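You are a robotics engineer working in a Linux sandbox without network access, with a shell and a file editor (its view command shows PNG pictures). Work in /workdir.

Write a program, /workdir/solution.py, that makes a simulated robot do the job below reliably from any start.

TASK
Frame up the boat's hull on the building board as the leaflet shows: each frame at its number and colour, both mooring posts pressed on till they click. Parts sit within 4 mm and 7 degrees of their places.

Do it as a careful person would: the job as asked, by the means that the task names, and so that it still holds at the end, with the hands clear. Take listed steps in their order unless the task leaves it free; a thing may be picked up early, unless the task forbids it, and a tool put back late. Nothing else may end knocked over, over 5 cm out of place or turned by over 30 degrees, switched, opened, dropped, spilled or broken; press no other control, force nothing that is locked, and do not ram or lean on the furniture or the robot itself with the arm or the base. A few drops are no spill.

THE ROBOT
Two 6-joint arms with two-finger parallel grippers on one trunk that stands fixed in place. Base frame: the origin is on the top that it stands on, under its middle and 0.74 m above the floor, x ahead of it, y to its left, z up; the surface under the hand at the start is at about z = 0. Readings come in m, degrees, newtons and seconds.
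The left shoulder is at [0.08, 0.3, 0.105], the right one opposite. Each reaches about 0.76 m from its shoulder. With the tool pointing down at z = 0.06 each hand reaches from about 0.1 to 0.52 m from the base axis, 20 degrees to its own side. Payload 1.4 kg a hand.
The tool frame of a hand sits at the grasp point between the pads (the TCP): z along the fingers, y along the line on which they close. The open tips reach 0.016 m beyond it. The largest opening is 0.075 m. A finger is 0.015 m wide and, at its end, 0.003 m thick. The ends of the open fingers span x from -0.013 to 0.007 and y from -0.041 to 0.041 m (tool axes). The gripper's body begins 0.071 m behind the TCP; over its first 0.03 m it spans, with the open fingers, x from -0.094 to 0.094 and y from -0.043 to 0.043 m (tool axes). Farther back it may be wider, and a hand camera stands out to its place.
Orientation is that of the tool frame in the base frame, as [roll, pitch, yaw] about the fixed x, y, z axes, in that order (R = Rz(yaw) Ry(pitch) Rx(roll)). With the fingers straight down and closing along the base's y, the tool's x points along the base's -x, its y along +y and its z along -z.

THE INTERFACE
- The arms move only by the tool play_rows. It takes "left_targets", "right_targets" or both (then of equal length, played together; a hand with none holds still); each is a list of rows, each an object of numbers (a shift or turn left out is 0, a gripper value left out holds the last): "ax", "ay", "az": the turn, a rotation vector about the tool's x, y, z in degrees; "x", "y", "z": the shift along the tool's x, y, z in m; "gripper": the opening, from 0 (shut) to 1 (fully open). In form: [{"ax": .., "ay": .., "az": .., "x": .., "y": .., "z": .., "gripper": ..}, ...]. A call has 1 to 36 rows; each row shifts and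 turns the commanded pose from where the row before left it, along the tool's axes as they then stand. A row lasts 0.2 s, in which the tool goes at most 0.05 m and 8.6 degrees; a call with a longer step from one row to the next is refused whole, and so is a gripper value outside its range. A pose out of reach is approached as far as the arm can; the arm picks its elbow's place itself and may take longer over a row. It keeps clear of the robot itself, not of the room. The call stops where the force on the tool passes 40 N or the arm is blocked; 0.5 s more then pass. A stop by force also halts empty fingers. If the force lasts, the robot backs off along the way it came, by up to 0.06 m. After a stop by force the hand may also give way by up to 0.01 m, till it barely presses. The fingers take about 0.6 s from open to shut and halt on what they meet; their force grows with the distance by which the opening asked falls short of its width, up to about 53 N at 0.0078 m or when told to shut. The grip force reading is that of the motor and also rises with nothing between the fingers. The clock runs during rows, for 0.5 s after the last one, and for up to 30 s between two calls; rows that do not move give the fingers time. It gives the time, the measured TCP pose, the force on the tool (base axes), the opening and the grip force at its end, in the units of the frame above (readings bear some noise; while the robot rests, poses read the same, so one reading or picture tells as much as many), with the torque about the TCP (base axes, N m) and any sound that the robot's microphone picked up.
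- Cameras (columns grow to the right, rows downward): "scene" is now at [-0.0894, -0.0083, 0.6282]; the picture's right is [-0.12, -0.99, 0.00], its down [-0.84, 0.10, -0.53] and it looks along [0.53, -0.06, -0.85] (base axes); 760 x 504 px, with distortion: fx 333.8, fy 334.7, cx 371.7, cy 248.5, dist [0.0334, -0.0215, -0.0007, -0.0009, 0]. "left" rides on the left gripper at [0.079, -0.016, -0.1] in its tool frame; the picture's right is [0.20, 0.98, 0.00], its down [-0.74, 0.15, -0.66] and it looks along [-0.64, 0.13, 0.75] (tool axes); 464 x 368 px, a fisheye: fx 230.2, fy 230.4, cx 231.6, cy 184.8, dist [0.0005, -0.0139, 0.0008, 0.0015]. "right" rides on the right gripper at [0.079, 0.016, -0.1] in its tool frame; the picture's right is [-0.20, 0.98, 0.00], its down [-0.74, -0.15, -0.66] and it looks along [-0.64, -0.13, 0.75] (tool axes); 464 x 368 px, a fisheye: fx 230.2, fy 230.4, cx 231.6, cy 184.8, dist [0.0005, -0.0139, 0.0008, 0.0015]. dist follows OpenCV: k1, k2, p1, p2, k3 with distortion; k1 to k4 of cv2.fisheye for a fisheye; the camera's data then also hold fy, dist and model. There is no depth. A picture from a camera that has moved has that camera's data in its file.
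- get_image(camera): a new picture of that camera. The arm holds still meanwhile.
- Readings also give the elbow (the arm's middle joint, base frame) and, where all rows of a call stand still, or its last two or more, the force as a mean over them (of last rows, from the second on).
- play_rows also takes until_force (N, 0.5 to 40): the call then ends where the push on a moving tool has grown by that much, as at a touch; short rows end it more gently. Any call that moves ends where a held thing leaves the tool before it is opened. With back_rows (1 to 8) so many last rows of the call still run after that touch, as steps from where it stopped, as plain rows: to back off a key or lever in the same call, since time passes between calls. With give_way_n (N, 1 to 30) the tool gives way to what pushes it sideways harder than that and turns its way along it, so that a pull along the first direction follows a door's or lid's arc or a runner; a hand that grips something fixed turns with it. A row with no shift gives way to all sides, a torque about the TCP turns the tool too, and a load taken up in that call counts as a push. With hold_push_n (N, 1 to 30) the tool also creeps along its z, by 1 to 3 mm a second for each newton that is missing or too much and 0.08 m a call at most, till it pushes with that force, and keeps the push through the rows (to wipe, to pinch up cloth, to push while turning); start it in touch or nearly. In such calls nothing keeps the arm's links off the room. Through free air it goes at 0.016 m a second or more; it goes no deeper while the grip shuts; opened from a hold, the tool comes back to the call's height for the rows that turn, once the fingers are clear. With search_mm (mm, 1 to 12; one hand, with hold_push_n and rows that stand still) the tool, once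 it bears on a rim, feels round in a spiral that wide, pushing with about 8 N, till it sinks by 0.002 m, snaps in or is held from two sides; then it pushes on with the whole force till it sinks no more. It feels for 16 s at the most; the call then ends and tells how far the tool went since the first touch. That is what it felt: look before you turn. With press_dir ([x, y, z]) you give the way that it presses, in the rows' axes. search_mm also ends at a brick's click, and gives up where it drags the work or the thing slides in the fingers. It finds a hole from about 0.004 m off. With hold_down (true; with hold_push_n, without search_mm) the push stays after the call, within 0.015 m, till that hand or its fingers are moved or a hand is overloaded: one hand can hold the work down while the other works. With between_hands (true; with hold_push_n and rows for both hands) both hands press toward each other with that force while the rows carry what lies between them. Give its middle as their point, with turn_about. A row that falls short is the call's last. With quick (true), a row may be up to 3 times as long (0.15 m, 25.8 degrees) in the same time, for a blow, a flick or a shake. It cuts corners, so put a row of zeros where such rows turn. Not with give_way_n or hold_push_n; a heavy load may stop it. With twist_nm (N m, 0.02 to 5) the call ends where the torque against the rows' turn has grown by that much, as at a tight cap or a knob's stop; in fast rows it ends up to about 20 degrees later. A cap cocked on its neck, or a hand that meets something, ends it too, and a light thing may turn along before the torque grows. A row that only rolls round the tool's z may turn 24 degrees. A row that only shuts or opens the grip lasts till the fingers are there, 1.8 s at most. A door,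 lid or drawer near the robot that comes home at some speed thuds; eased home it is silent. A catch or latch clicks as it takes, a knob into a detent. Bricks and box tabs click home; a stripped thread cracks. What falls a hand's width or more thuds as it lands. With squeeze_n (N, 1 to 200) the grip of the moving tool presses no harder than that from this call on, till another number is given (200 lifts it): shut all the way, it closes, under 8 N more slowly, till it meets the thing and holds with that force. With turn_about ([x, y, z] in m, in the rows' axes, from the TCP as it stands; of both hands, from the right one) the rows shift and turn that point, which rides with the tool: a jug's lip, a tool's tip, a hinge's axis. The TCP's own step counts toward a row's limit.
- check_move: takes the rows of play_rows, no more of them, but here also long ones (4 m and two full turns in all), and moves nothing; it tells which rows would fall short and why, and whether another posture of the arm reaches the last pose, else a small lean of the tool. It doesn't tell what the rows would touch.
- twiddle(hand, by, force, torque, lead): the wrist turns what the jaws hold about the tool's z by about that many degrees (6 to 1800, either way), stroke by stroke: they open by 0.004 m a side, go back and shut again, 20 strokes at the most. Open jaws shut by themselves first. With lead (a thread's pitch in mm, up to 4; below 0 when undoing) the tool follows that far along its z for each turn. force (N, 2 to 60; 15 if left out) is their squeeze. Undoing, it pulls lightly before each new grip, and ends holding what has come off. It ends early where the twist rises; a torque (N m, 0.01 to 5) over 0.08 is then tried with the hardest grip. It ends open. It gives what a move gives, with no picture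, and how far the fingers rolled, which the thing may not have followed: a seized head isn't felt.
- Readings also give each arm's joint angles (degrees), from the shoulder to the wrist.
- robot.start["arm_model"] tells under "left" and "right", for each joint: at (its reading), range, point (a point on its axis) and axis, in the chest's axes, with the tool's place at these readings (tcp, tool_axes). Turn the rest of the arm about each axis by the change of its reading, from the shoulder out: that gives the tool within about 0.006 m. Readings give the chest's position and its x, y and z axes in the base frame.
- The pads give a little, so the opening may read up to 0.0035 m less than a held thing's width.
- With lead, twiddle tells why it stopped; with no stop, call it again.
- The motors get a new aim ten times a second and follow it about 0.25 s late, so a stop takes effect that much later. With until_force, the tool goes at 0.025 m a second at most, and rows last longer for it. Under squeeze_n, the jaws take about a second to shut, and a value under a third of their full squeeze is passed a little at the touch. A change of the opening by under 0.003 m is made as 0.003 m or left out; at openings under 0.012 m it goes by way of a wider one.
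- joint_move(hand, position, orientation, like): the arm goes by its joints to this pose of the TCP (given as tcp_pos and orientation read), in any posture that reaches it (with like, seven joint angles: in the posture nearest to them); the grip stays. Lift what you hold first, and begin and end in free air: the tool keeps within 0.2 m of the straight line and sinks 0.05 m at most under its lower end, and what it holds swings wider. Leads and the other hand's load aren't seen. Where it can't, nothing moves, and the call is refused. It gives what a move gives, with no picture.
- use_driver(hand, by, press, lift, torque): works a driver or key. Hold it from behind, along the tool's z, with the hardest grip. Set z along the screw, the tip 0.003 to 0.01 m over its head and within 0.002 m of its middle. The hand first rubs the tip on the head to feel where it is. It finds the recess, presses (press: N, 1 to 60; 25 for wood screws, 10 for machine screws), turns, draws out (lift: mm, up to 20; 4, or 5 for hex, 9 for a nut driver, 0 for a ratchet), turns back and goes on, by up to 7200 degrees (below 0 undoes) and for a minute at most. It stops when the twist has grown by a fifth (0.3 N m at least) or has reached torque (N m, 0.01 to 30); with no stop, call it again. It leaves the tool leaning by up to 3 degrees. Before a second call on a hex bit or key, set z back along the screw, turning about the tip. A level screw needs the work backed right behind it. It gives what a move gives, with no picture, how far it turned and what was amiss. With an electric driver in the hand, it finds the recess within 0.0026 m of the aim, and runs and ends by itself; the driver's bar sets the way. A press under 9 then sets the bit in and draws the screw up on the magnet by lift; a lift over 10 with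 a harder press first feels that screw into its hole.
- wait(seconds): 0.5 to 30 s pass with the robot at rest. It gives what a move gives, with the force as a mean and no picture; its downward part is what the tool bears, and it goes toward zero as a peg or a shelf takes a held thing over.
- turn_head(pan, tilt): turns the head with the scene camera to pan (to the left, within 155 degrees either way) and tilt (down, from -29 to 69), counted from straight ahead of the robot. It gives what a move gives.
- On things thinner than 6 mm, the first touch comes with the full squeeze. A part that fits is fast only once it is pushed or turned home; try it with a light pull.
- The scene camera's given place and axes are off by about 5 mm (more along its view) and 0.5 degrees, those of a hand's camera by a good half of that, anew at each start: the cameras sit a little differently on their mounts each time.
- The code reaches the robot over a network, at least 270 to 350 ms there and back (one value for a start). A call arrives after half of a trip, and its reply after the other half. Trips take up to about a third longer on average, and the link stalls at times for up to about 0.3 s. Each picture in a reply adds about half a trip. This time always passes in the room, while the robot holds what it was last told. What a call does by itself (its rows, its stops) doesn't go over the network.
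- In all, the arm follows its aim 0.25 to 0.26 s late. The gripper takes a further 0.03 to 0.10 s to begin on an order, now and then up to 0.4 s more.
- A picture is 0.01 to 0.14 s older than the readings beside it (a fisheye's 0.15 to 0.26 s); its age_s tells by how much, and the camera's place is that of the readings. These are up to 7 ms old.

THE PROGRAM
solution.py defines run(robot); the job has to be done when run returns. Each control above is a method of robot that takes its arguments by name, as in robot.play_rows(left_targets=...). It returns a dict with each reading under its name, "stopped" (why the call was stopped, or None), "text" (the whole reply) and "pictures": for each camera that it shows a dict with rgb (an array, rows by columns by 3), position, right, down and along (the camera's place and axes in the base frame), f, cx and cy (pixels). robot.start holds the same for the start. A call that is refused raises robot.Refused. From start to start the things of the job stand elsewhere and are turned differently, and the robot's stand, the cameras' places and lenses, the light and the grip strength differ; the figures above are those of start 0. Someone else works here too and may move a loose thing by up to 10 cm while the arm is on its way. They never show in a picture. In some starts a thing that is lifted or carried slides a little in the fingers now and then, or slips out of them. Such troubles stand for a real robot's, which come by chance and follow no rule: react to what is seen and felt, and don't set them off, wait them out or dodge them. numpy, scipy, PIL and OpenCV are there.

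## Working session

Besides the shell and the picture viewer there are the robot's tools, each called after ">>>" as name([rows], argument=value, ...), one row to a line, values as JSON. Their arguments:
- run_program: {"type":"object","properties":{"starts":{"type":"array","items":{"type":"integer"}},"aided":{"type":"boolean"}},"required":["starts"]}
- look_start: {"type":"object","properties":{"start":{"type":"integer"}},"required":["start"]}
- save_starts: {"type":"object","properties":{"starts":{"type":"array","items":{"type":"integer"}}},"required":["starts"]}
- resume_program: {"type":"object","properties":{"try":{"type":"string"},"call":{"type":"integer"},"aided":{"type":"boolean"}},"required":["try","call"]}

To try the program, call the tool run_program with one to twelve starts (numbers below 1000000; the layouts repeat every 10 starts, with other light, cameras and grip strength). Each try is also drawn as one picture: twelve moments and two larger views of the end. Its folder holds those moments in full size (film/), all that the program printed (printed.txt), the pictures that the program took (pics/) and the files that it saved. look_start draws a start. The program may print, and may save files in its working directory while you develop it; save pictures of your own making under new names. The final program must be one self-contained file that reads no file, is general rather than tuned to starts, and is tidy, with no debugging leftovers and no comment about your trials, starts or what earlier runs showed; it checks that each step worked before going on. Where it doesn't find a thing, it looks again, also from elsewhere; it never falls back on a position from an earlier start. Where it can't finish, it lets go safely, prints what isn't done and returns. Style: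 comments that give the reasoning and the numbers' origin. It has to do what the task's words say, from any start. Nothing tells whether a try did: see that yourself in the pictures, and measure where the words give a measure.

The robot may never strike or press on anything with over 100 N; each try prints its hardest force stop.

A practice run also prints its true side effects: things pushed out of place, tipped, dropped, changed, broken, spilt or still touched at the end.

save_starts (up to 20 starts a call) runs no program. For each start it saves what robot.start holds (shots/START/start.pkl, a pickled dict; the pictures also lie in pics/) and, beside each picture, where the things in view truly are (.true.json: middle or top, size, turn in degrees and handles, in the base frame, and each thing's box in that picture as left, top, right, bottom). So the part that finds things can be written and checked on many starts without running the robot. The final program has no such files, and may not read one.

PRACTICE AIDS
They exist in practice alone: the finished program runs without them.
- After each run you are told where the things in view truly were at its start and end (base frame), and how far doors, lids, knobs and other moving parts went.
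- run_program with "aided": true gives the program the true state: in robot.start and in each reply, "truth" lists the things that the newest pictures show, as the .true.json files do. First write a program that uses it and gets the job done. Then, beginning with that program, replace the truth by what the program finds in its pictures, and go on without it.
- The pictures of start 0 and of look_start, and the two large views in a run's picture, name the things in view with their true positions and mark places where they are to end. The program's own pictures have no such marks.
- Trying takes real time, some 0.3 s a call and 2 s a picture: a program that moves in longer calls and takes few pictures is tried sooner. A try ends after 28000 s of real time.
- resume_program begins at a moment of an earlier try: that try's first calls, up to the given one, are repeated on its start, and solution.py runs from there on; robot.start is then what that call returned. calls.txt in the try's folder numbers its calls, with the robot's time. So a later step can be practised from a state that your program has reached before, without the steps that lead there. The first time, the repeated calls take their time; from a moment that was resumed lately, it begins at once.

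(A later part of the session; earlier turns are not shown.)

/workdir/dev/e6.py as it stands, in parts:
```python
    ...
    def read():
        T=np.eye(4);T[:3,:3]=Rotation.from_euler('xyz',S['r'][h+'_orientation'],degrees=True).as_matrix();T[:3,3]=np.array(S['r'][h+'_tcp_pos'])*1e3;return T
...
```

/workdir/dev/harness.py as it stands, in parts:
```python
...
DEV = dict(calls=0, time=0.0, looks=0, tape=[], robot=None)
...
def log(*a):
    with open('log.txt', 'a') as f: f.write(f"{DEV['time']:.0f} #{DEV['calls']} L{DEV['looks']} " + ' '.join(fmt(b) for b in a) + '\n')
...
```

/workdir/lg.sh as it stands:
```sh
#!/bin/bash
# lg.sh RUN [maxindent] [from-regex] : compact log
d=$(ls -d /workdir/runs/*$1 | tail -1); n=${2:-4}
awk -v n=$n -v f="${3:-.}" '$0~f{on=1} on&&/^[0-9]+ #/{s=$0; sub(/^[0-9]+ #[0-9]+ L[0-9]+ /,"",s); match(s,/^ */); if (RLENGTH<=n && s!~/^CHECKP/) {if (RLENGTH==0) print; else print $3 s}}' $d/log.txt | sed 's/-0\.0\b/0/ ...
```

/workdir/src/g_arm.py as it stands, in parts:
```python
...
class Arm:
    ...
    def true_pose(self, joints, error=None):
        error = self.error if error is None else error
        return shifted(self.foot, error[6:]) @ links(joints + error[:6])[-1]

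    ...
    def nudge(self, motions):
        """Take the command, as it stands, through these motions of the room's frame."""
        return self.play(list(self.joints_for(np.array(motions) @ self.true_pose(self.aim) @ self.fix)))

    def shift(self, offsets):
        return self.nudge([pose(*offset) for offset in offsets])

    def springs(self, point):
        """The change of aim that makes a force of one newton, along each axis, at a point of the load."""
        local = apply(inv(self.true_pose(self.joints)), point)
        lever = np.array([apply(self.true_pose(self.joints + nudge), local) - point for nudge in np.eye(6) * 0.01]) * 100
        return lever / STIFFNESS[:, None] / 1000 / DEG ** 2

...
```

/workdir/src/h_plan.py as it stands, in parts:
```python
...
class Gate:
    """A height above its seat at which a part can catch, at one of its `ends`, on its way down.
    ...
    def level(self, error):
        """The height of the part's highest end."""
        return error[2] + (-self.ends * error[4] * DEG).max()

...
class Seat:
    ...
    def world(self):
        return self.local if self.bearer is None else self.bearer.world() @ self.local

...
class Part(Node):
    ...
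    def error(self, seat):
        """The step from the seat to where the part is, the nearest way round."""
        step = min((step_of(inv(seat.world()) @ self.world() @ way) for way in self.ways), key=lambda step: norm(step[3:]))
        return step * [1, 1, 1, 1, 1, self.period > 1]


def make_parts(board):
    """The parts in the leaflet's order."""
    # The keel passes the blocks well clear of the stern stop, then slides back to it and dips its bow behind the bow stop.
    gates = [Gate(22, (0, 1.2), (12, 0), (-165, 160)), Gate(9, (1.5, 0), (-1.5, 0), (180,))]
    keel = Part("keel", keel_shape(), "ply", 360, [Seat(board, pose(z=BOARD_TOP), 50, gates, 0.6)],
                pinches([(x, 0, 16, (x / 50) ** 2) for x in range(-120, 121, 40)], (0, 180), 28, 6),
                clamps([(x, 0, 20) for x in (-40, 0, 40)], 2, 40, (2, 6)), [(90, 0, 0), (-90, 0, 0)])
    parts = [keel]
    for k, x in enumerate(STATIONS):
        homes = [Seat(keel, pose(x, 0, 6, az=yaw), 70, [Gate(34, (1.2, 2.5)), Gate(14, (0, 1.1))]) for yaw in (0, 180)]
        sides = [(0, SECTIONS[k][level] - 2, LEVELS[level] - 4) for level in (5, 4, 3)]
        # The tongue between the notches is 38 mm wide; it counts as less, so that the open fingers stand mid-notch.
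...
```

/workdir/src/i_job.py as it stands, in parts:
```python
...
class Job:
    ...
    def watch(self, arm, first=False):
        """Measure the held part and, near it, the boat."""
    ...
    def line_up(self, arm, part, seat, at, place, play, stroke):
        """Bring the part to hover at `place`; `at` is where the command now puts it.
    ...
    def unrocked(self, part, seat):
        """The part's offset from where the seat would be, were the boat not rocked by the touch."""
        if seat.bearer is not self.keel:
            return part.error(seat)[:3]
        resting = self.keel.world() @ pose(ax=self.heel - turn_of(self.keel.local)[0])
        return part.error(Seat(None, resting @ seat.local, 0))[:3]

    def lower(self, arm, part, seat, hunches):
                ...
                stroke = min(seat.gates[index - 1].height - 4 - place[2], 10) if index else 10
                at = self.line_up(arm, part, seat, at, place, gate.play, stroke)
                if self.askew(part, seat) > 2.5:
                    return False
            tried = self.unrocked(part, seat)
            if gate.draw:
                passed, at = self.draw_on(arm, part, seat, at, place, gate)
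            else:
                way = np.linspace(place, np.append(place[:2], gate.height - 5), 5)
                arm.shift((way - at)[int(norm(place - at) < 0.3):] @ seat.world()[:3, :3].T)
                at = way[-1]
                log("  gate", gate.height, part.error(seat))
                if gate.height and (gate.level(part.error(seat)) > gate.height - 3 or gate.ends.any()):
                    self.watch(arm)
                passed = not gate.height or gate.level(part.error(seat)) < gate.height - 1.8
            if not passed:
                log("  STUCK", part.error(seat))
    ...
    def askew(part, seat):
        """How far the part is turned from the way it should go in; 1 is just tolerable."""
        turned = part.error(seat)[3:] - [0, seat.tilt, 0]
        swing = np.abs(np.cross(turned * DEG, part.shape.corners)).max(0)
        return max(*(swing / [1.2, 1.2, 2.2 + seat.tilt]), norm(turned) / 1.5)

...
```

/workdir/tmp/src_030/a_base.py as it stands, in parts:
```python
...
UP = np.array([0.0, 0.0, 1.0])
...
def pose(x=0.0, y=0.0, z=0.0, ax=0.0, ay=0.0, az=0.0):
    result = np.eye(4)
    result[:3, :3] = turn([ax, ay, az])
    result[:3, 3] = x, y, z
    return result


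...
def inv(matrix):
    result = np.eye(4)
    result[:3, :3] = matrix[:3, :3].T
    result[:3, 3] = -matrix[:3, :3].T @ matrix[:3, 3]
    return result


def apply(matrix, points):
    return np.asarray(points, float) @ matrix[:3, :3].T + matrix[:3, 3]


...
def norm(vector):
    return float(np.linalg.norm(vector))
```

View /workdir/tmp/b.png

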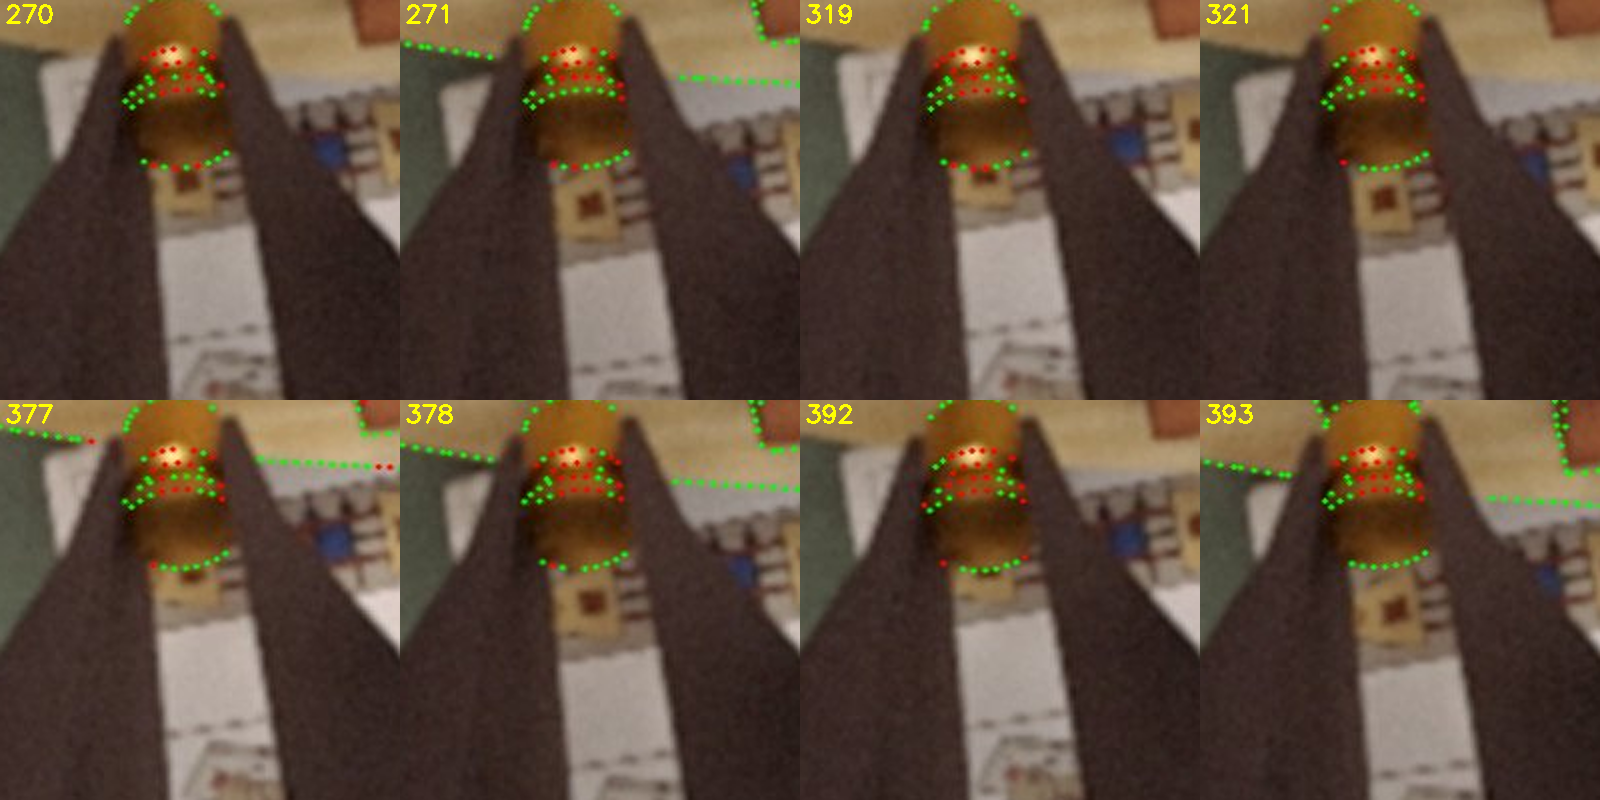

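View /workdir/tmp/a.png

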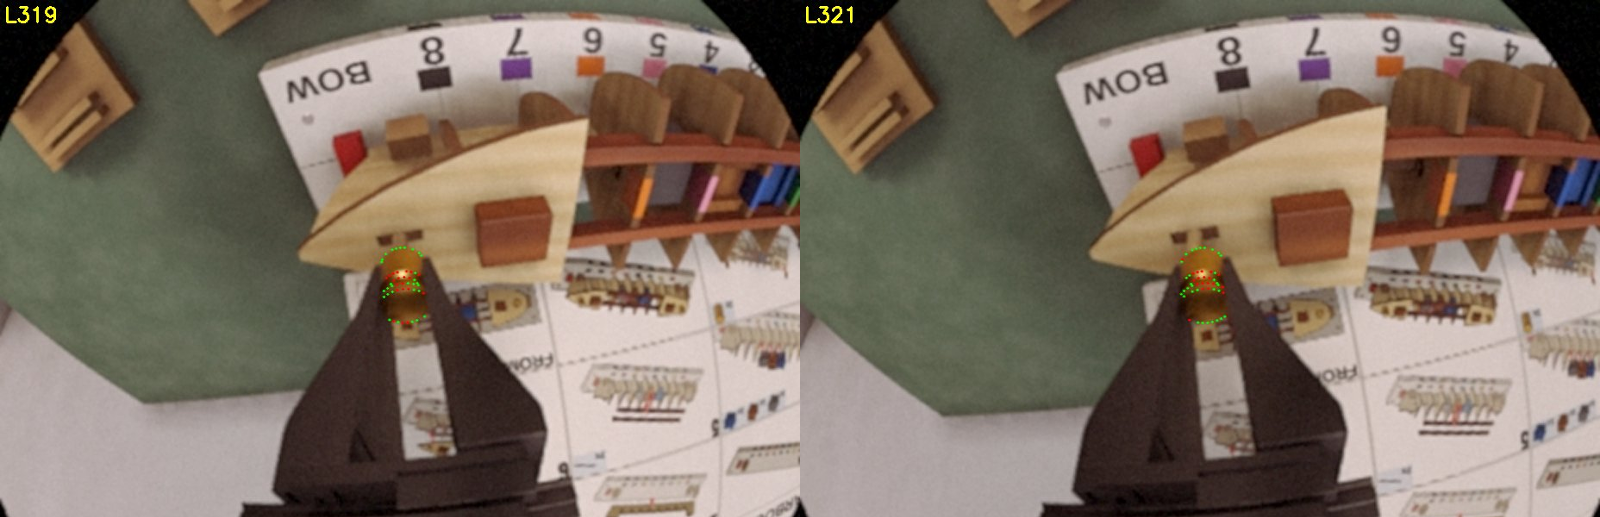

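```bash
cd /workdir && W=110 ./lg.sh 031_start57 2 'PLAN foredeck' | sed '/RESULT foredeck/q' | grep -v -E "lifted" | cut -c1-100; W=110 ./lg.sh 031_start58 2 'PLAN keel' | sed '/RESULT keel/q' | cut -c1-100;  W=110 ./lg.sh 031_start52 2 'PLAN first post' | sed '/RESULT first post/q' | grep -E "seen|upright" | cut -c1-100; W=110 ./lg.sh 031_start55 2 'PLAN second post' | grep -E "seen|upright" | cut -c1-100
```

```text
823 #455 L179 PLAN foredeck right home 25 [-44.8 -0.4 13.9] 1.58
L181 over [4.8 -0.6 4.5]
L182 over [-0.46 0.77 0.78]
839 #463 L182 closed 27.10 off [0.9 0.5 -1.4 0 0.3 -0.1]
L184 hover [2.5 0.7 -2.3 -0.7 -0.1 -0.1]
L186 peck [-1.6 -0.4 0.3 -0.9 -0.1 -0.1] [-1.6 -0.5 0.3]
L187 peck [-1.4 -0.7 -0.3 -0.9 -0.1 -0.1] [-1.4 -0.7 -0.3]
L189 peck [-1.0 -0.1 1.5 -0.5 0 -0.2] [-1.0 0 1.5]
L189 gate 15.50 [1.9 -1.2 8.5 -0.7 4.0 -0.2]
L189 upright [1.4 1.2 2.5 0.7 -0.1 -0.2] [-5.0, -1.1, 10.9]
L190 seen [2.1 -0.2 4.3 2.1 -0.3 0]
L191 STUCK [3.1 0.5 16.5 -0.6 3.3 -0.7]
L191 gate 15.50 [2.6 -0.2 11.1 -0.6 3.3 -0.6]
L191 upright [1.2 1.1 2.7 0.7 -0.3 -0.3] [-2.3, 0, 7.8]
L192 seen [2.5 -0.4 4.6 1.7 -0.5 -0.3]
L193 STUCK [2.8 -0.6 16.4 -1.0 3.3 -0.7]
L194 peck [-0.5 0.9 2.9 -0.7 -0.7 -0.7] [-0.5 0.7 2.9]
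L195 peck [-0.02 -0.17 -0.40 -0.54 -0.72 -0.85] [-0.02 -0.36 -0.40]
L195 gate 15.50 [2.8 -0.1 10.5 -0.7 3.3 -0.8]
L195 upright [1.0 1.4 2.8 0.6 -1.1 -0.5] [-4.2, -0.6, 10.4]
L196 STUCK [2.0 -1.0 15.9 -0.9 3.2 -0.7]
L197 peck [-0.2 1.0 3.3 -0.5 -0.6 -0.9] [-0.2 0.9 3.3]
L198 peck [0.01 0.13 0.50 -0.50 -0.67 -0.95] [0.01 0.05 0.50]
L198 gate 15.50 [3.5 -0.2 9.9 -0.7 3.3 -1.1]
L198 upright [3.5 1.4 2.8 0.7 -1.1 -0.8] [-4.4, -0.4, 13.0]
L199 seen [3.2 -0.4 4.6 1.8 -1.4 -0.4]
L200 STUCK [1.3 -0.8 14.8 -0.8 3.0 -0.7]
L201 peck [0.3 -0.1 0.5 -0.4 -0.8 -1.1] [0.34 -0.09 0.49]
L201 gate 15.50 [2.4 0.5 10.8 -0.5 3.1 -1.0]
L201 upright [1.1 1.3 2.6 0.8 -0.9 -0.6] [-5.6, -0.7, 10.4]
L202 seen [2.7 -0.2 4.6 2.2 -1.2 -0.6]
L203 STUCK [1.2 0.3 15.9 -0.7 3.1 -0.9]
L205 hover [-3.3 -3.4 -3.3 -0.4 0 -0.5]
L207 hover [-2.7 -1.2 -1.5 -0.1 0 0.5]
L208 peck [-1.8 -0.8 1.6 0 0 0.3] [-1.8 -0.8 1.6]
L209 peck [0.5 1.1 1.5 0.3 0.1 -0.1] [0.5 1.2 1.5]
L210 peck [1.4 -1.6 -1.5 0.3 0 -0.2] [1.4 -1.5 -1.5]
L211 peck [0.6 0.7 2.8 0.5 0.1 -0.1] [0.6 0.8 2.8]
L211 gate 15.50 [2.9 0.6 11.5 0.3 4.1 0]
L211 upright [3.6 1.4 3.2 1.5 -0.7 0] [-4.7, -0.3, 11.0]
L212 STUCK [2.9 0.1 16.1 0.5 3.5 -0.3]
L213 peck [-0.1 0.6 2.5 0.5 -0.4 -0.2] [-0.1 0.7 2.5]
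L214 peck [0.15 -0.47 -0.53 0.18 -0.48 -0.16] [0.15 -0.41 -0.53]
L214 gate 15.50 [3.2 0 10.6 0 3.5 -0.3]
L214 upright [2.7 1.5 3.0 1.3 -0.7 -0.1] [-5.7, -1.0, 10.9]
L215 STUCK [2.7 -1.4 17.4 0.4 3.5 -0.3]
L216 peck [-0.4 -0.6 1.8 0.6 -0.4 -0.3] [-0.4 -0.5 1.8]
L216 gate 15.50 [2.7 0.5 11.0 0.3 3.5 -0.4]
L216 upright [2.7 1.5 2.6 1.7 -0.8 -0.3] [-6.9, -0.3, 14.4]
L217 seen [2.7 0.4 4.6 4.7 -0.6 0]
L218 STUCK [1.6 0.3 15.3 0.3 3.5 -0.3]
L220 peck [0.13 -0.20 0.26 0.34 -0.35 -0.49] [0.13 -0.09 0.25]
L220 gate 15.50 [3.4 0.7 11.0 0.1 3.6 -0.6]
L220 upright [2.6 1.4 2.5 1.0 -0.6 -0.3] [-4.3, -0.3, 11.7]
L221 seen [2.9 -0.1 4.4 2.4 -0.8 -0.1]
L223 STUCK [2.6 0.8 16.7 -0.3 3.5 -0.6]
L224 peck [0.5 0.1 -1.3 -0.1 -0.5 -0.7] [0.5 0.1 -1.3]
L224 gate 15.50 [2.7 -0.9 10.9 -0.1 3.5 -0.6]
L224 upright [-1.0 1.1 -0.3 0.7 0.3 -0.3] [-1.0, -0.7, 1.4]
L225 seen [0 0.4 0.7 1.2 0.3 -0.2]
L225 down [0.2 0.6 0.3 1.1 0.3 -0.1]
1058 #558 L226 RESULT foredeck [0.22 -0.46 0.15 0.77 0.13 -0.56]
66 #23 L14 PLAN keel left home 5 [1.5 0 22.6] 0.73
L16 over [-1.3 -1.1 0.3]
90 #31 L16 closed 5.40 off [-0.56 0.48 -0.03 0.34 -0.41 0.77]
L18 hover [0.8 -3.0 -2.4 -0.5 0.3 -0.2]
L19 hover [0.00 -0.22 0.30 -0.21 -0.26 0.05]
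L19 gate 22 [12.5 0.4 17.6 0.2 0.3 0]
L21 peck [1.1 -0.2 0.2 -0.1 -0.7 0] [1.1 -0.2 0.2]
L22 peck [1.1 -0.1 0 -0.2 -1.0 -0.1] [1.1 -0.1 0]
L23 peck [1.1 -0.1 -0.5 -0.2 -1.1 -0.1] [1.1 -0.1 -0.5]
L24 peck [1.5 0.2 -0.7 -0.3 -1.7 -0.1] [1.5 0.2 -0.7]
L24 gate 9 [0.1 1.0 5.5 0.2 -1.3 -0.1]
L25 STUCK [0 0 5.7 0 -1.2 -0.1]
L26 peck [2.0 0.1 0.4 -0.3 -2.1 -0.1] [2.0 0.1 0.4]
L27 peck [2.0 0.1 0.5 -0.4 -2.5 -0.1] [2.0 0.1 0.5]
L28 peck [2.1 0.2 -0.6 -0.4 -2.7 0] [2.1 0.2 -0.6]
L29 peck [2.1 0.3 0.6 -0.6 -2.9 0] [2.1 0.3 0.6]
L31 hover [-3.1 -2.3 -1.3 -0.4 0.4 -0.3]
L32 hover [-1.0 -0.7 0.5 -0.3 0 0.1]
L32 gate 22 [12.2 1.4 20.1 0.1 0.4 0]
L33 STUCK [12.6 0.7 20.8 -0.1 0 -0.1]
L34 peck [-0.1 0 1.9 -1.0 -0.5 0] [-0.1 0 1.9]
L34 gate 22 [11.8 0.6 18.9 -0.9 0.2 0]
L36 peck [1.2 -0.2 -1.6 -0.4 -0.4 0] [1.2 -0.2 -1.6]
L37 peck [1.6 0.1 1.0 -0.3 -1.1 -0.1] [1.6 0.1 1.0]
L38 peck [1.3 0.3 -0.2 -0.5 -1.1 0] [1.3 0.3 -0.2]
L39 peck [1.3 0.1 -2.0 -0.5 -1.3 -0.1] [1.3 0.1 -2.0]
L39 gate 9 [-0.2 1.2 6.5 -0.3 -0.9 -0.1]
L40 STUCK [-0.1 0.1 6.4 -0.6 -0.9 -0.1]
L41 peck [2.0 0.2 0.1 -0.6 -2.1 -0.1] [2.0 0.2 0.1]
L42 peck [2.2 0.2 -1.1 -0.5 -2.3 -0.1] [2.2 0.2 -1.1]
L43 peck [2.6 0.2 -0.5 -0.7 -3.0 -0.1] [2.6 0.2 -0.5]
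L44 peck [2.6 0.4 1.7 -0.5 -3.2 0] [2.6 0.4 1.7]
L46 hover [-2.7 -1.0 -2.1 -0.3 0.2 0]
L47 peck [-1.8 -0.3 2.8 -0.7 0.4 0] [-1.8 -0.3 2.8]
L47 gate 22 [9.5 1.1 18.7 -0.5 1.1 0.1]
L48 STUCK [9.8 0.5 18.8 0.1 1.2 0]
L49 peck [-0.4 2.0 3.5 0.3 -0.1 -0.2] [-0.4 2.0 3.5]
L50 peck [-1.3 -0.4 -1.8 -0.2 0.3 -0.2] [-1.3 -0.4 -1.8]
L51 peck [-1.6 -0.8 -2.3 -0.3 0.1 -0.2] [-1.6 -0.8 -2.3]
L52 peck [-0.1 1.3 2.6 0.2 -0.4 -0.3] [-0.1 1.3 2.6]
L52 gate 22 [12.2 2.0 18.0 0.2 0.3 -0.3]
L54 peck [1.0 0 -1.9 0 0.1 0] [1.0 0 -1.9]
L55 peck [1.5 0.1 0.5 0 -0.5 -0.1] [1.5 0.1 0.5]
L56 peck [1.3 0.1 -0.2 0 -0.6 -0.1] [1.3 0.1 -0.2]
L57 peck [1.4 0.1 -0.3 -0.1 -0.8 -0.1] [1.4 0.1 -0.3]
L57 gate 9 [-0.3 1.2 3.5 0.2 -0.3 -0.1]
L58 down [-0.1 1.4 -1.1 0.7 -0.4 -0.1]
230 #121 L59 RESULT keel [-0.33 -0.12 0.31 -0.09 -0.10 -0.07]
L229 upright [5.0 -1.0 9.8 -0.4 -1.7 0] [-3.9, 1.3, 2.6]
L230 seen [4.5 -1.3 11.1 -0.5 -2.0 0]
L231 upright [5.5 -0.2 9.5 -0.3 -1.3 0] [-3.7, 0.8, 2.6]
L232 seen [4.4 -1.5 11.3 -0.5 -2.0 0]
L234 upright [5.4 -0.4 9.9 -0.4 -1.5 0] [-4.2, 1.0, 1.4]
L235 seen [4.8 -1.8 11.1 -0.6 -1.9 0]
L240 upright [1.9 0.1 4.9 -1.0 -0.7 0] [-4.4, 1.1, -2.5]
L241 seen [0.2 -0.2 5.7 -1.1 -2.0 0]
L271 upright [6.2 -0.4 8.7 -0.6 -1.9 0] [-3.7, -1.1, 1.9]
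L272 seen [4.2 1.2 10.6 -0.5 -3.5 0]
L273 upright [3.3 -1.8 5.7 -0.7 -0.7 0] [-3.8, -1.3, -2.3]
L274 seen [0.7 0.1 7.0 -0.7 -1.9 0]
```

```bash
cd /workdir && python3 - <<'E'
def sub(f, a, b, n=1):
    s=open(f).read(); assert s.count(a)>=1, (f,a); assert n==0 or s.count(a)==n, (f,a,s.count(a)); open(f,'w').write(s.replace(a,b))
h='src/h_plan.py';j='src/i_job.py'
sub(h,"Gate(9, (1.5, 0), (-1.5, 0), (180,))","Gate(9, (2.1, 0), (-1, 0), (180,))")
sub(j,"np.append(place[:2], gate.height - 5), 5)","np.append(place[:2], gate.height - 5 - max(gate.level(part.error(seat)) - part.error(seat)[2], 0)), 5)")
E
cat > dev/hook_draw.py <<'E'
# experiment: variants of the draw, over and over
class Done(Exception): pass
def try_draw(self, arm, part, seat, at, place, gate, depth, draw, extra, ease):
    def follow(start, *legs):
        steps = [start]
        for end, rows in legs: steps += list(np.linspace(steps[-1], end, rows + 1)[1:])
        poses = np.array([seat.world() @ pose(x, y, z, ay=tilt) for x, y, z, tilt in steps])
        arm.nudge(poses[1:] @ inv(poses[0]))
    (x, y, _), height, tilt = place, gate.height, seat.tilt
    lean = tilt + extra * np.sign(tilt); end = np.array([x / 3, y, height - 7])
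    follow([*at, tilt], ([*place, lean], 3), ([x, y, height - depth + 1, lean], 5), ([draw, y, height - depth, lean], 12),
           *([([draw, y, height - 2, lean], 4), ([draw, y, height - depth, lean], 3)] * ease))
    mid = part.error(seat); f = arm.reply[arm.side + '_force']
    follow([draw, y, height - depth, lean], ([x / 3, y, height - max(depth, 6), lean], 6), ([*end, 0], 5))
    self.watch(arm); seen = part.error(seat)
    ok = seen[2] < height - 2.5 and norm(self.unrocked(part, seat)[:2]) < 4
    log('TRIAL', (depth, draw, extra, ease), 'OK' if ok else 'miss', 'mid', mid[[0, 1, 2, 4]], f, 'seen', seen[:5], arm.snapped)
    hover = np.append(place[:2], seat.gates[0].hover(tilt)[2])
    follow([*end, 0], ([*hover, 0], 5), ([*hover + 10 * UP, tilt], 3), ([*hover + 3 * UP, tilt], 3), ([*hover, tilt], 3), ([*hover, tilt], 1))
    self.watch(arm)
    return hover + (self.unrocked(part, seat) - hover).clip(-4, 4) * 0.8
def lower(self, arm, part, seat, hunches):
    post = part in self.posts; d = seat.gates[-1].draw; s = np.sign(d)
    sets = [(5, 5, 0, 0), (9, 5, 0, 0), (5, 5, 4, 0), (9, 5, 4, 0), (13, 5, 2, 0)] if post else [(5, 7 * s, 0, 0), (5, 12 * s, 0, 0), (3, 7 * s, 0, 0), (5, 7 * s, 0, 1), (5, 11 * s, 0, 1)]
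    point = part.world()[:3, 3]; local = apply(inv(arm.true_pose(arm.joints)), point); sp = arm.springs(point)
    C = np.array([apply(arm.true_pose(arm.joints + sp[:, k] * 0.1), local) - point for k in range(3)]) * 10
    R = seat.world()[:3, :3]; log('COMPLIANCE', np.round(R.T @ C @ R, 2).tolist())
    at = part.error(seat)[:3]
    while DEV.setdefault('k', 0) < 6 * len(sets):
        gate = seat.gates[0]; place = gate.hover(seat.tilt)
        at = self.line_up(arm, part, seat, at, place, gate.play, 10)
        if self.askew(part, seat) > 2.5: return False
        if not post:
            way = np.linspace(place, np.append(place[:2], gate.height - 5), 5); arm.shift((way - at) @ R.T); at = way[-1]
            gate = seat.gates[1]; place = gate.hover(seat.tilt)
        log('  start', self.unrocked(part, seat))
        at = try_draw(self, arm, part, seat, at, place, gate, *sets[DEV['k'] % len(sets)]); DEV['k'] += 1
        if arm.snapped: break
    raise Done()
Job.lower = lower
E
./mk.sh dev/hook_draw.py; grep CHECKP runs/031_start52/log.txt | tail -4;  grep CHECKP runs/031_start57/log.txt | grep -E "#45[0-9]"
```

```text
1042 #558 L242 CHECKPOINT call 558 cpu 65.54
1093 #582 L251 CHECKPOINT call 582 cpu 88.23
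1135 #598 L255 CHECKPOINT call 598 cpu 92.14
1594 #794 L394 CHECKPOINT call 794 cpu 125.51
823 #455 L179 CHECKPOINT call 455 cpu 54.70
```

>>> resume_program(try="031_start52", call=598, aided=true)

```text
start 52: the program ran to its end; ended at 1645 s after 205 calls; force stops 0; side effects: hf post1 is still touched; picture: runs/032_start52/film.png
truly, at the start (base frame, m): plywood keel middle [0.356, 0.266, 0.049], turned -100.0 degrees; hull frame middle [0.239, -0.227, 0.04], turned -76.0 degrees; hull frame middle [0.284, -0.217, 0.04], turned -76.0 degrees; hull frame middle [0.328, -0.206, 0.04], turned -76.0 degrees; hull frame middle [0.373, -0.195, 0.04], turned -76.0 degrees; hull frame middle [0.258, -0.358, 0.04], turned -84.0 degrees; hull frame middle [0.304, -0.353, 0.04], turned -84.0 degrees; hull frame middle [0.35, -0.348, 0.04], turned -84.0 degrees; hull frame middle [0.396, -0.343, 0.04], turned -84.0 degrees; motor bed middle [0.27, -0.457, 0.016], turned -94.0 degrees; servo bed middle [0.375, -0.444, 0.016], turned -54.0 degrees; ballast saddle middle [0.449, -0.504, 0.012], turned -119.0 degrees; deck stringer middle [0.279, 0.283, 0.023], turned -100.0 degrees; deck stringer middle [0.318, 0.27, 0.023], turned -100.0 degrees; pointed foredeck middle [0.582, -0.337, 0.008], turned -85.0 degrees; rounded afterdeck middle [0.518, 0.318, 0.008], turned -54.0 degrees
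truly, at the end (base frame, m): plywood keel middle [0.489, -0.008, 0.059], turned -90.0 degrees; hull frame middle [0.489, -0.02, 0.054], turned 0.0 degrees; hull frame middle [0.489, 0.141, 0.054], turned 0.0 degrees; hull frame middle [0.489, -0.099, 0.054], turned 180.0 degrees; hull frame middle [0.489, 0.02, 0.054], turned 180.0 degrees; hull frame middle [0.489, 0.101, 0.054], turned 0.0 degrees; hull frame middle [0.489, -0.14, 0.054], turned 1.0 degrees; hull frame middle [0.489, 0.06, 0.054], turned 0.0 degrees; hull frame middle [0.489, -0.059, 0.054], turned 0.0 degrees; motor bed middle [0.488, 0.0, 0.062], turned 90.0 degrees; servo bed middle [0.488, 0.041, 0.062], turned 90.0 degrees; ballast saddle middle [0.488, -0.039, 0.058], turned -90.0 degrees; deck stringer middle [0.513, 0.0, 0.079], turned -90.0 degrees; deck stringer middle [0.465, -0.001, 0.079], turned -90.0 degrees; pointed foredeck middle [0.489, -0.153, 0.092], turned -90.0 degrees; rounded afterdeck middle [0.488, 0.146, 0.092], turned -91.0 degrees
CRASH Done()
```

>>> resume_program(try="031_start57", call=455, aided=true)

```text
start 57: the program ran to its end; ended at 1453 s after 271 calls; force stops 0; side effects: hf foredeck is still touched; picture: runs/033_start57/film.png
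truly, at the start (base frame, m): plywood keel middle [0.289, 0.205, 0.049], turned -100.0 degrees; hull frame middle [0.166, -0.201, 0.04], turned -120.0 degrees; hull frame middle [0.206, -0.224, 0.04], turned -120.0 degrees; hull frame middle [0.246, -0.246, 0.04], turned -120.0 degrees; hull frame middle [0.286, -0.269, 0.04], turned -120.0 degrees; hull frame middle [0.158, -0.41, 0.04], turned -87.0 degrees; hull frame middle [0.204, -0.408, 0.04], turned -87.0 degrees; hull frame middle [0.25, -0.406, 0.04], turned -87.0 degrees; hull frame middle [0.296, -0.404, 0.04], turned -87.0 degrees; motor bed middle [0.146, -0.493, 0.016], turned -82.0 degrees; servo bed middle [0.305, -0.516, 0.016], turned -118.0 degrees; ballast saddle middle [0.44, -0.47, 0.012], turned -101.0 degrees; deck stringer middle [0.212, 0.222, 0.023], turned -100.0 degrees; deck stringer middle [0.25, 0.209, 0.023], turned -100.0 degrees; pointed foredeck middle [0.413, -0.365, 0.008], turned -85.0 degrees; rounded afterdeck middle [0.463, 0.271, 0.008], turned -55.0 degrees
truly, at the end (base frame, m): plywood keel middle [0.439, -0.058, 0.059], turned -90.0 degrees; hull frame middle [0.439, -0.069, 0.054], turned 0.0 degrees; hull frame middle [0.439, 0.091, 0.054], turned 0.0 degrees; hull frame middle [0.439, -0.149, 0.054], turned -179.0 degrees; hull frame middle [0.439, -0.03, 0.054], turned 180.0 degrees; hull frame middle [0.439, 0.051, 0.054], turned 0.0 degrees; hull frame middle [0.439, -0.19, 0.054], turned 0.0 degrees; hull frame middle [0.439, 0.01, 0.054], turned 0.0 degrees; hull frame middle [0.439, -0.11, 0.054], turned 0.0 degrees; motor bed middle [0.438, -0.049, 0.062], turned 90.0 degrees; servo bed middle [0.438, -0.009, 0.062], turned -90.0 degrees; ballast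 saddle middle [0.439, -0.09, 0.058], turned 90.0 degrees; deck stringer middle [0.463, -0.051, 0.079], turned -90.0 degrees; deck stringer middle [0.415, -0.051, 0.079], turned -90.0 degrees; pointed foredeck middle [0.44, -0.205, 0.108], turned -92.0 degrees; rounded afterdeck middle [0.463, 0.271, 0.008], turned -55.0 degrees
CRASH Done()
```

```bash
cd /workdir; for d in $(ls -d runs/03[23]*); do echo $d; grep -h COMPL $d/log.txt | head -1| cut -d' ' -f4-; grep -h TRIAL $d/log.txt | cut -d' ' -f5- | sort -s -k1,1 | sed 's/False//; s/-0\.0\b/0/g' | cut -c1-120; done
```

```text
runs/032_start52
COMPLIANCE [[1.32, -0.46, 0.45], [-0.46, 2.83, 0.13], [0.44, 0.13, 1.65]]
(13,5,2,0) OK mid [1.0 -1.7 7.0 -7.2] [-5.7, -1.5, 9.0] seen [0.7 0.3 8.3 -0.7 -2.3] 
(13,5,2,0) OK mid [1.0 -1.5 7.3 -6.9] [-6.4, -2.2, 10.2] seen [0.8 0.3 8.3 -0.7 -1.9] 
(13,5,2,0) OK mid [1.4 -1.2 7.4 -6.8] [-6.3, -1.6, 9.5] seen [0.6 0.3 8.6 -0.5 -1.5] 
(13,5,2,0) OK mid [0.4 -1.0 7.0 -6.7] [-5.7, -2.1, 9.1] seen [0.8 0.5 9.0 -0.7 -1.6] 
(13,5,2,0) OK mid [3.3 -1.1 3.5 -6.2] [-4.1, -1.9, 3.2] seen [0.8 0.3 8.1 -0.6 -1.3] 
(13,5,2,0) OK mid [1.0 -1.6 7.0 -6.2] [-6.5, -2.1, 9.8] seen [0.7 0.3 8.4 -1.0 -1.2] 
(5,5,0,0) miss mid [6.9 0.8 11.3 -5.8] [-4.4, -1.9, -2.7] seen [3.8 1.6 10.3 -0.4 -1.5] 
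(5,5,0,0) miss mid [8.3 1.8 10.3 -5.9] [-4.4, -2.0, -2.6] seen [6.3 2.1 10.2 0 -1.6] 
(5,5,0,0) miss mid [8.2 1.4 11.8 -5.5] [-3.9, -1.8, -2.2] seen [3.3 0.7 10.0 -0.4 -1.3] 
(5,5,0,0) miss mid [8.7 1.2 11.2 -5.7] [-4.5, -1.4, -1.9] seen [4.9 1.1 9.9 -0.4 -0.9] 
(5,5,0,0) miss mid [7.3 0.8 10.2 -5.8] [-4.6, -2.0, -1.5] seen [6.1 0.7 10.0 -0.1 -1.3] 
(5,5,0,0) miss mid [4.9 0.6 10.7 -4.9] [-3.6, -1.2, -2.1] seen [3.4 0.8 9.6 -0.6 -0.7] 
(5,5,4,0) OK mid [3.0 -0.2 7.8 -9.2] [-5.7, -2.1, -0.7] seen [0.5 0.4 7.4 -0.4 -1.3] 
(5,5,4,0) miss mid [5.9 -0.7 9.9 -9.4] [-4.2, -1.5, -1.0] seen [4.6 1.2 9.9 -0.6 -1.7] 
(5,5,4,0) miss mid [6.0 -0.9 10.0 -9.5] [-4.7, -2.2, -0.5] seen [4.7 0.6 10.0 -0.5 -1.3] 
(5,5,4,0) miss mid [4.8 -0.5 9.4 -8.8] [-3.7, -1.6, -1.0] seen [5.7 1.1 10.2 -0.4 -1.1] 
(5,5,4,0) miss mid [5.0 -0.6 10.1 -8.9] [-4.2, -2.1, -1.2] seen [5.2 1.6 10.1 -0.1 -1.3] 
(5,5,4,0) OK mid [4.3 -0.9 9.2 -8.5] [-4.4, -1.9, 0.3] seen [0.8 0.3 7.3 -0.7 -1.0] 
(9,5,0,0) OK mid [1.2 -0.4 8.4 -5.4] [-5.5, -1.2, 2.3] seen [0.6 0.0 8.3 -0.2 -1.7] 
(9,5,0,0) miss mid [1.6 -1.1 7.9 -4.8] [-5.5, -1.7, 1.5] seen [1.2 0.8 9.3 -0.8 -2.2] 
(9,5,0,0) miss mid [1.9 -1.1 8.0 -4.9] [-5.8, -1.8, 1.0] seen [3.6 0.6 9.9 -0.7 -1.0] 
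(9,5,0,0) miss mid [3.0 -0.9 6.2 -4.8] [-3.7, -1.9, -1.9] seen [2.9 0.7 10.2 -0.6 -1.0] 
(9,5,0,0) miss mid [3.5 -0.7 6.6 -4.8] [-5.2, -1.3, -1.2] seen [3.0 0.7 10.4 -0.3 -0.7] 
(9,5,0,0) miss mid [1.3 -0.9 8.0 -4.4] [-5.0, -2.4, 0.1] seen [2.9 1.1 9.7 -0.7 -1.1] 
(9,5,4,0) miss mid [3.6 -1.5 5.6 -9.1] [-4.0, -1.1, -0.4] seen [1.8 0.4 9.9 -0.3 -2.0] 
(9,5,4,0) OK mid [3.2 -0.6 5.5 -9.0] [-5.1, -2.9, -1.6] seen [0.6 0.5 8.8 -0.5 -1.9] 
(9,5,4,0) OK mid [2.1 -1.6 8.0 -8.9] [-5.1, -1.2, 3.7] seen [1.0 0.5 8.9 -0.5 -1.6] 
(9,5,4,0) miss mid [3.4 -1.1 5.5 -8.7] [-4.9, -1.4, -1.6] seen [1.8 0.6 9.6 -0.8 -1.0] 
(9,5,4,0) miss mid [1.1 -1.5 8.1 -7.9] [-6.8, -2.2, 4.1] seen [1.4 0.6 9.1 -0.6 -0.5] 
(9,5,4,0) miss mid [3.8 -1.0 5.1 -8.3] [-5.3, -1.0, -1.9] seen [1.6 0.0 9.2 -0.8 -0.1] 
runs/033_start57
COMPLIANCE [[2.82, 0.35, 0.23], [0.35, 1.42, 0.75], [0.23, 0.75, 1.61]]
(3,-7,0,0) OK mid [-3.9 0.5 3.5 2.8] [1.5, -1.4, 1.0] seen [0.2 0.3 0.8 1.4 0.4] 
(3,-7,0,0) OK mid [-1.8 1.1 2.8 2.8] [-3.1, -3.8, -2.0] seen [0.2 0.4 0.9 1.2 0.1] 
(3,-7,0,0) OK mid [-3.4 1.0 3.4 3.0] [-3.7, -2.7, -1.0] seen [0.2 -0.2 0.6 1.6 0.7] 
(3,-7,0,0) OK mid [-2.8 0.2 2.3 3.3] [-3.7, -2.5, -1.6] seen [0.1 -0.3 0.5 1.5 0.6] 
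(3,-7,0,0) OK mid [-3.8 0.9 3.4 3.5] [-4.2, -1.8, -0.5] seen [0.2 -0.4 1.0 1.7 0.9] 
(3,-7,0,0) OK mid [-2.8 0.9 2.5 3.1] [-1.8, -2.9, -0.2] seen [0.2 0.3 0.8 1.5 0.4] 
(5,-11,0,1) OK mid [-3.8 0 1.5 1.9] [-0.2, -2.7, 1.1] seen [0.3 0.1 0.7 1.2 0.3] 
(5,-11,0,1) OK mid [-2.3 0.5 2.2 1.9] [-1.7, -2.3, -0.4] seen [0.3 0.1 0.8 1.0 0.2] 
(5,-11,0,1) OK mid [-3.9 0.5 2.7 2.1] [-2.2, -3.1, 2.8] seen [0.2 0.0 0.6 1.3 0.4] 
(5,-11,0,1) miss mid [-0.9 0.5 2.9 1.8] [-1.0, -1.4, 7.0] seen [2.1 0.3 4.2 4.5 0.6] 
(5,-11,0,1) OK mid [-2.0 -0.3 0.9 2.1] [1.9, -0.1, 3.8] seen [0.2 0.5 1.0 1.4 0.1] 
(5,-11,0,1) OK mid [-2.8 0.2 2.6 2.1] [0.4, -0.6, 2.0] seen [0.4 0.1 0.7 1.0 0.3] 
(5,-12,0,0) OK mid [-3.4 0.2 1.3 1.7] [-2.1, -2.9, 0.4] seen [0.4 0.3 0.8 1.3 0.3] 
(5,-12,0,0) OK mid [-3.6 0.5 2.4 1.8] [-2.8, -3.4, 0.7] seen [0.3 0.1 0.7 1.4 0.4] 
(5,-12,0,0) OK mid [-3.2 0.3 0.8 2.4] [-3.4, -3.7, -2.2] seen [0.4 -0.1 0.7 1.6 0.6] 
(5,-12,0,0) OK mid [-2.9 0.3 1.3 1.8] [-2.9, -4.7, -1.6] seen [0.1 -0.3 0.6 1.5 0.8] 
(5,-12,0,0) OK mid [-3.9 0.8 2.1 1.9] [-4.0, -4.2, 0.5] seen [0.3 -0.3 1.0 2.2 0.8] 
(5,-12,0,0) OK mid [-2.9 0.6 1.5 2.1] [-2.4, -4.3, -2.4] seen [0.2 0.3 0.8 1.5 0.3] 
(5,-7,0,0) miss mid [-0.9 0.9 3.0 2.8] [-4.6, -3.0, 4.4] seen [2.2 -0.2 4.4 2.7 -0.4] 
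(5,-7,0,0) OK mid [-1.7 -0.4 1.0 2.8] [0.7, -1.4, 3.3] seen [0.2 0.1 0.7 1.6 0.5] 
(5,-7,0,0) OK mid [-3.2 -0.1 1.4 2.7] [-1.3, -2.7, 0.7] seen [0.2 0 0.7 1.3 0.4] 
(5,-7,0,0) miss mid [-0.1 1.0 2.7 2.6] [-3.5, -3.6, 3.3] seen [1.8 -0.6 4.4 1.9 -0.1] 
(5,-7,0,0) miss mid [0.5 1.1 2.7 2.3] [-4.2, -3.7, 1.7] seen [2.6 0.2 4.3 4.1 0.2] 
(5,-7,0,0) miss mid [-1.0 -1.1 2.7 2.7] [-1.5, -3.3, 3.6] seen [2.2 0.3 4.5 4.1 0.4] 
(5,-7,0,1) OK mid [-3.0 0.1 1.8 2.8] [1.0, -1.0, 1.2] seen [0.3 0.2 0.8 1.3 0.3] 
(5,-7,0,1) OK mid [-2.6 -0.6 2.2 2.9] [1.1, -0.9, 0.5] seen [0.4 -0.1 0.7 1.3 0.4] 
(5,-7,0,1) OK mid [-3.2 0.2 2.6 2.9] [1.2, -0.6, 4.0] seen [-0.2 -0.3 0.9 1.5 0.5] 
(5,-7,0,1) OK mid [-1.7 -0.4 1.7 2.9] [0.3, -0.9, 1.8] seen [0.1 -0.3 0.6 1.5 1.0] 
(5,-7,0,1) OK mid [-3.1 0.3 2.7 3.2] [-0.8, -1.2, 1.1] seen [0.3 -0.3 1.0 2.3 0.9] 
(5,-7,0,1) OK mid [-3.1 0.4 3.2 3.1] [-0.5, -1.4, 1.1] seen [0.2 -0.2 0.9 1.9 0.7] 
```

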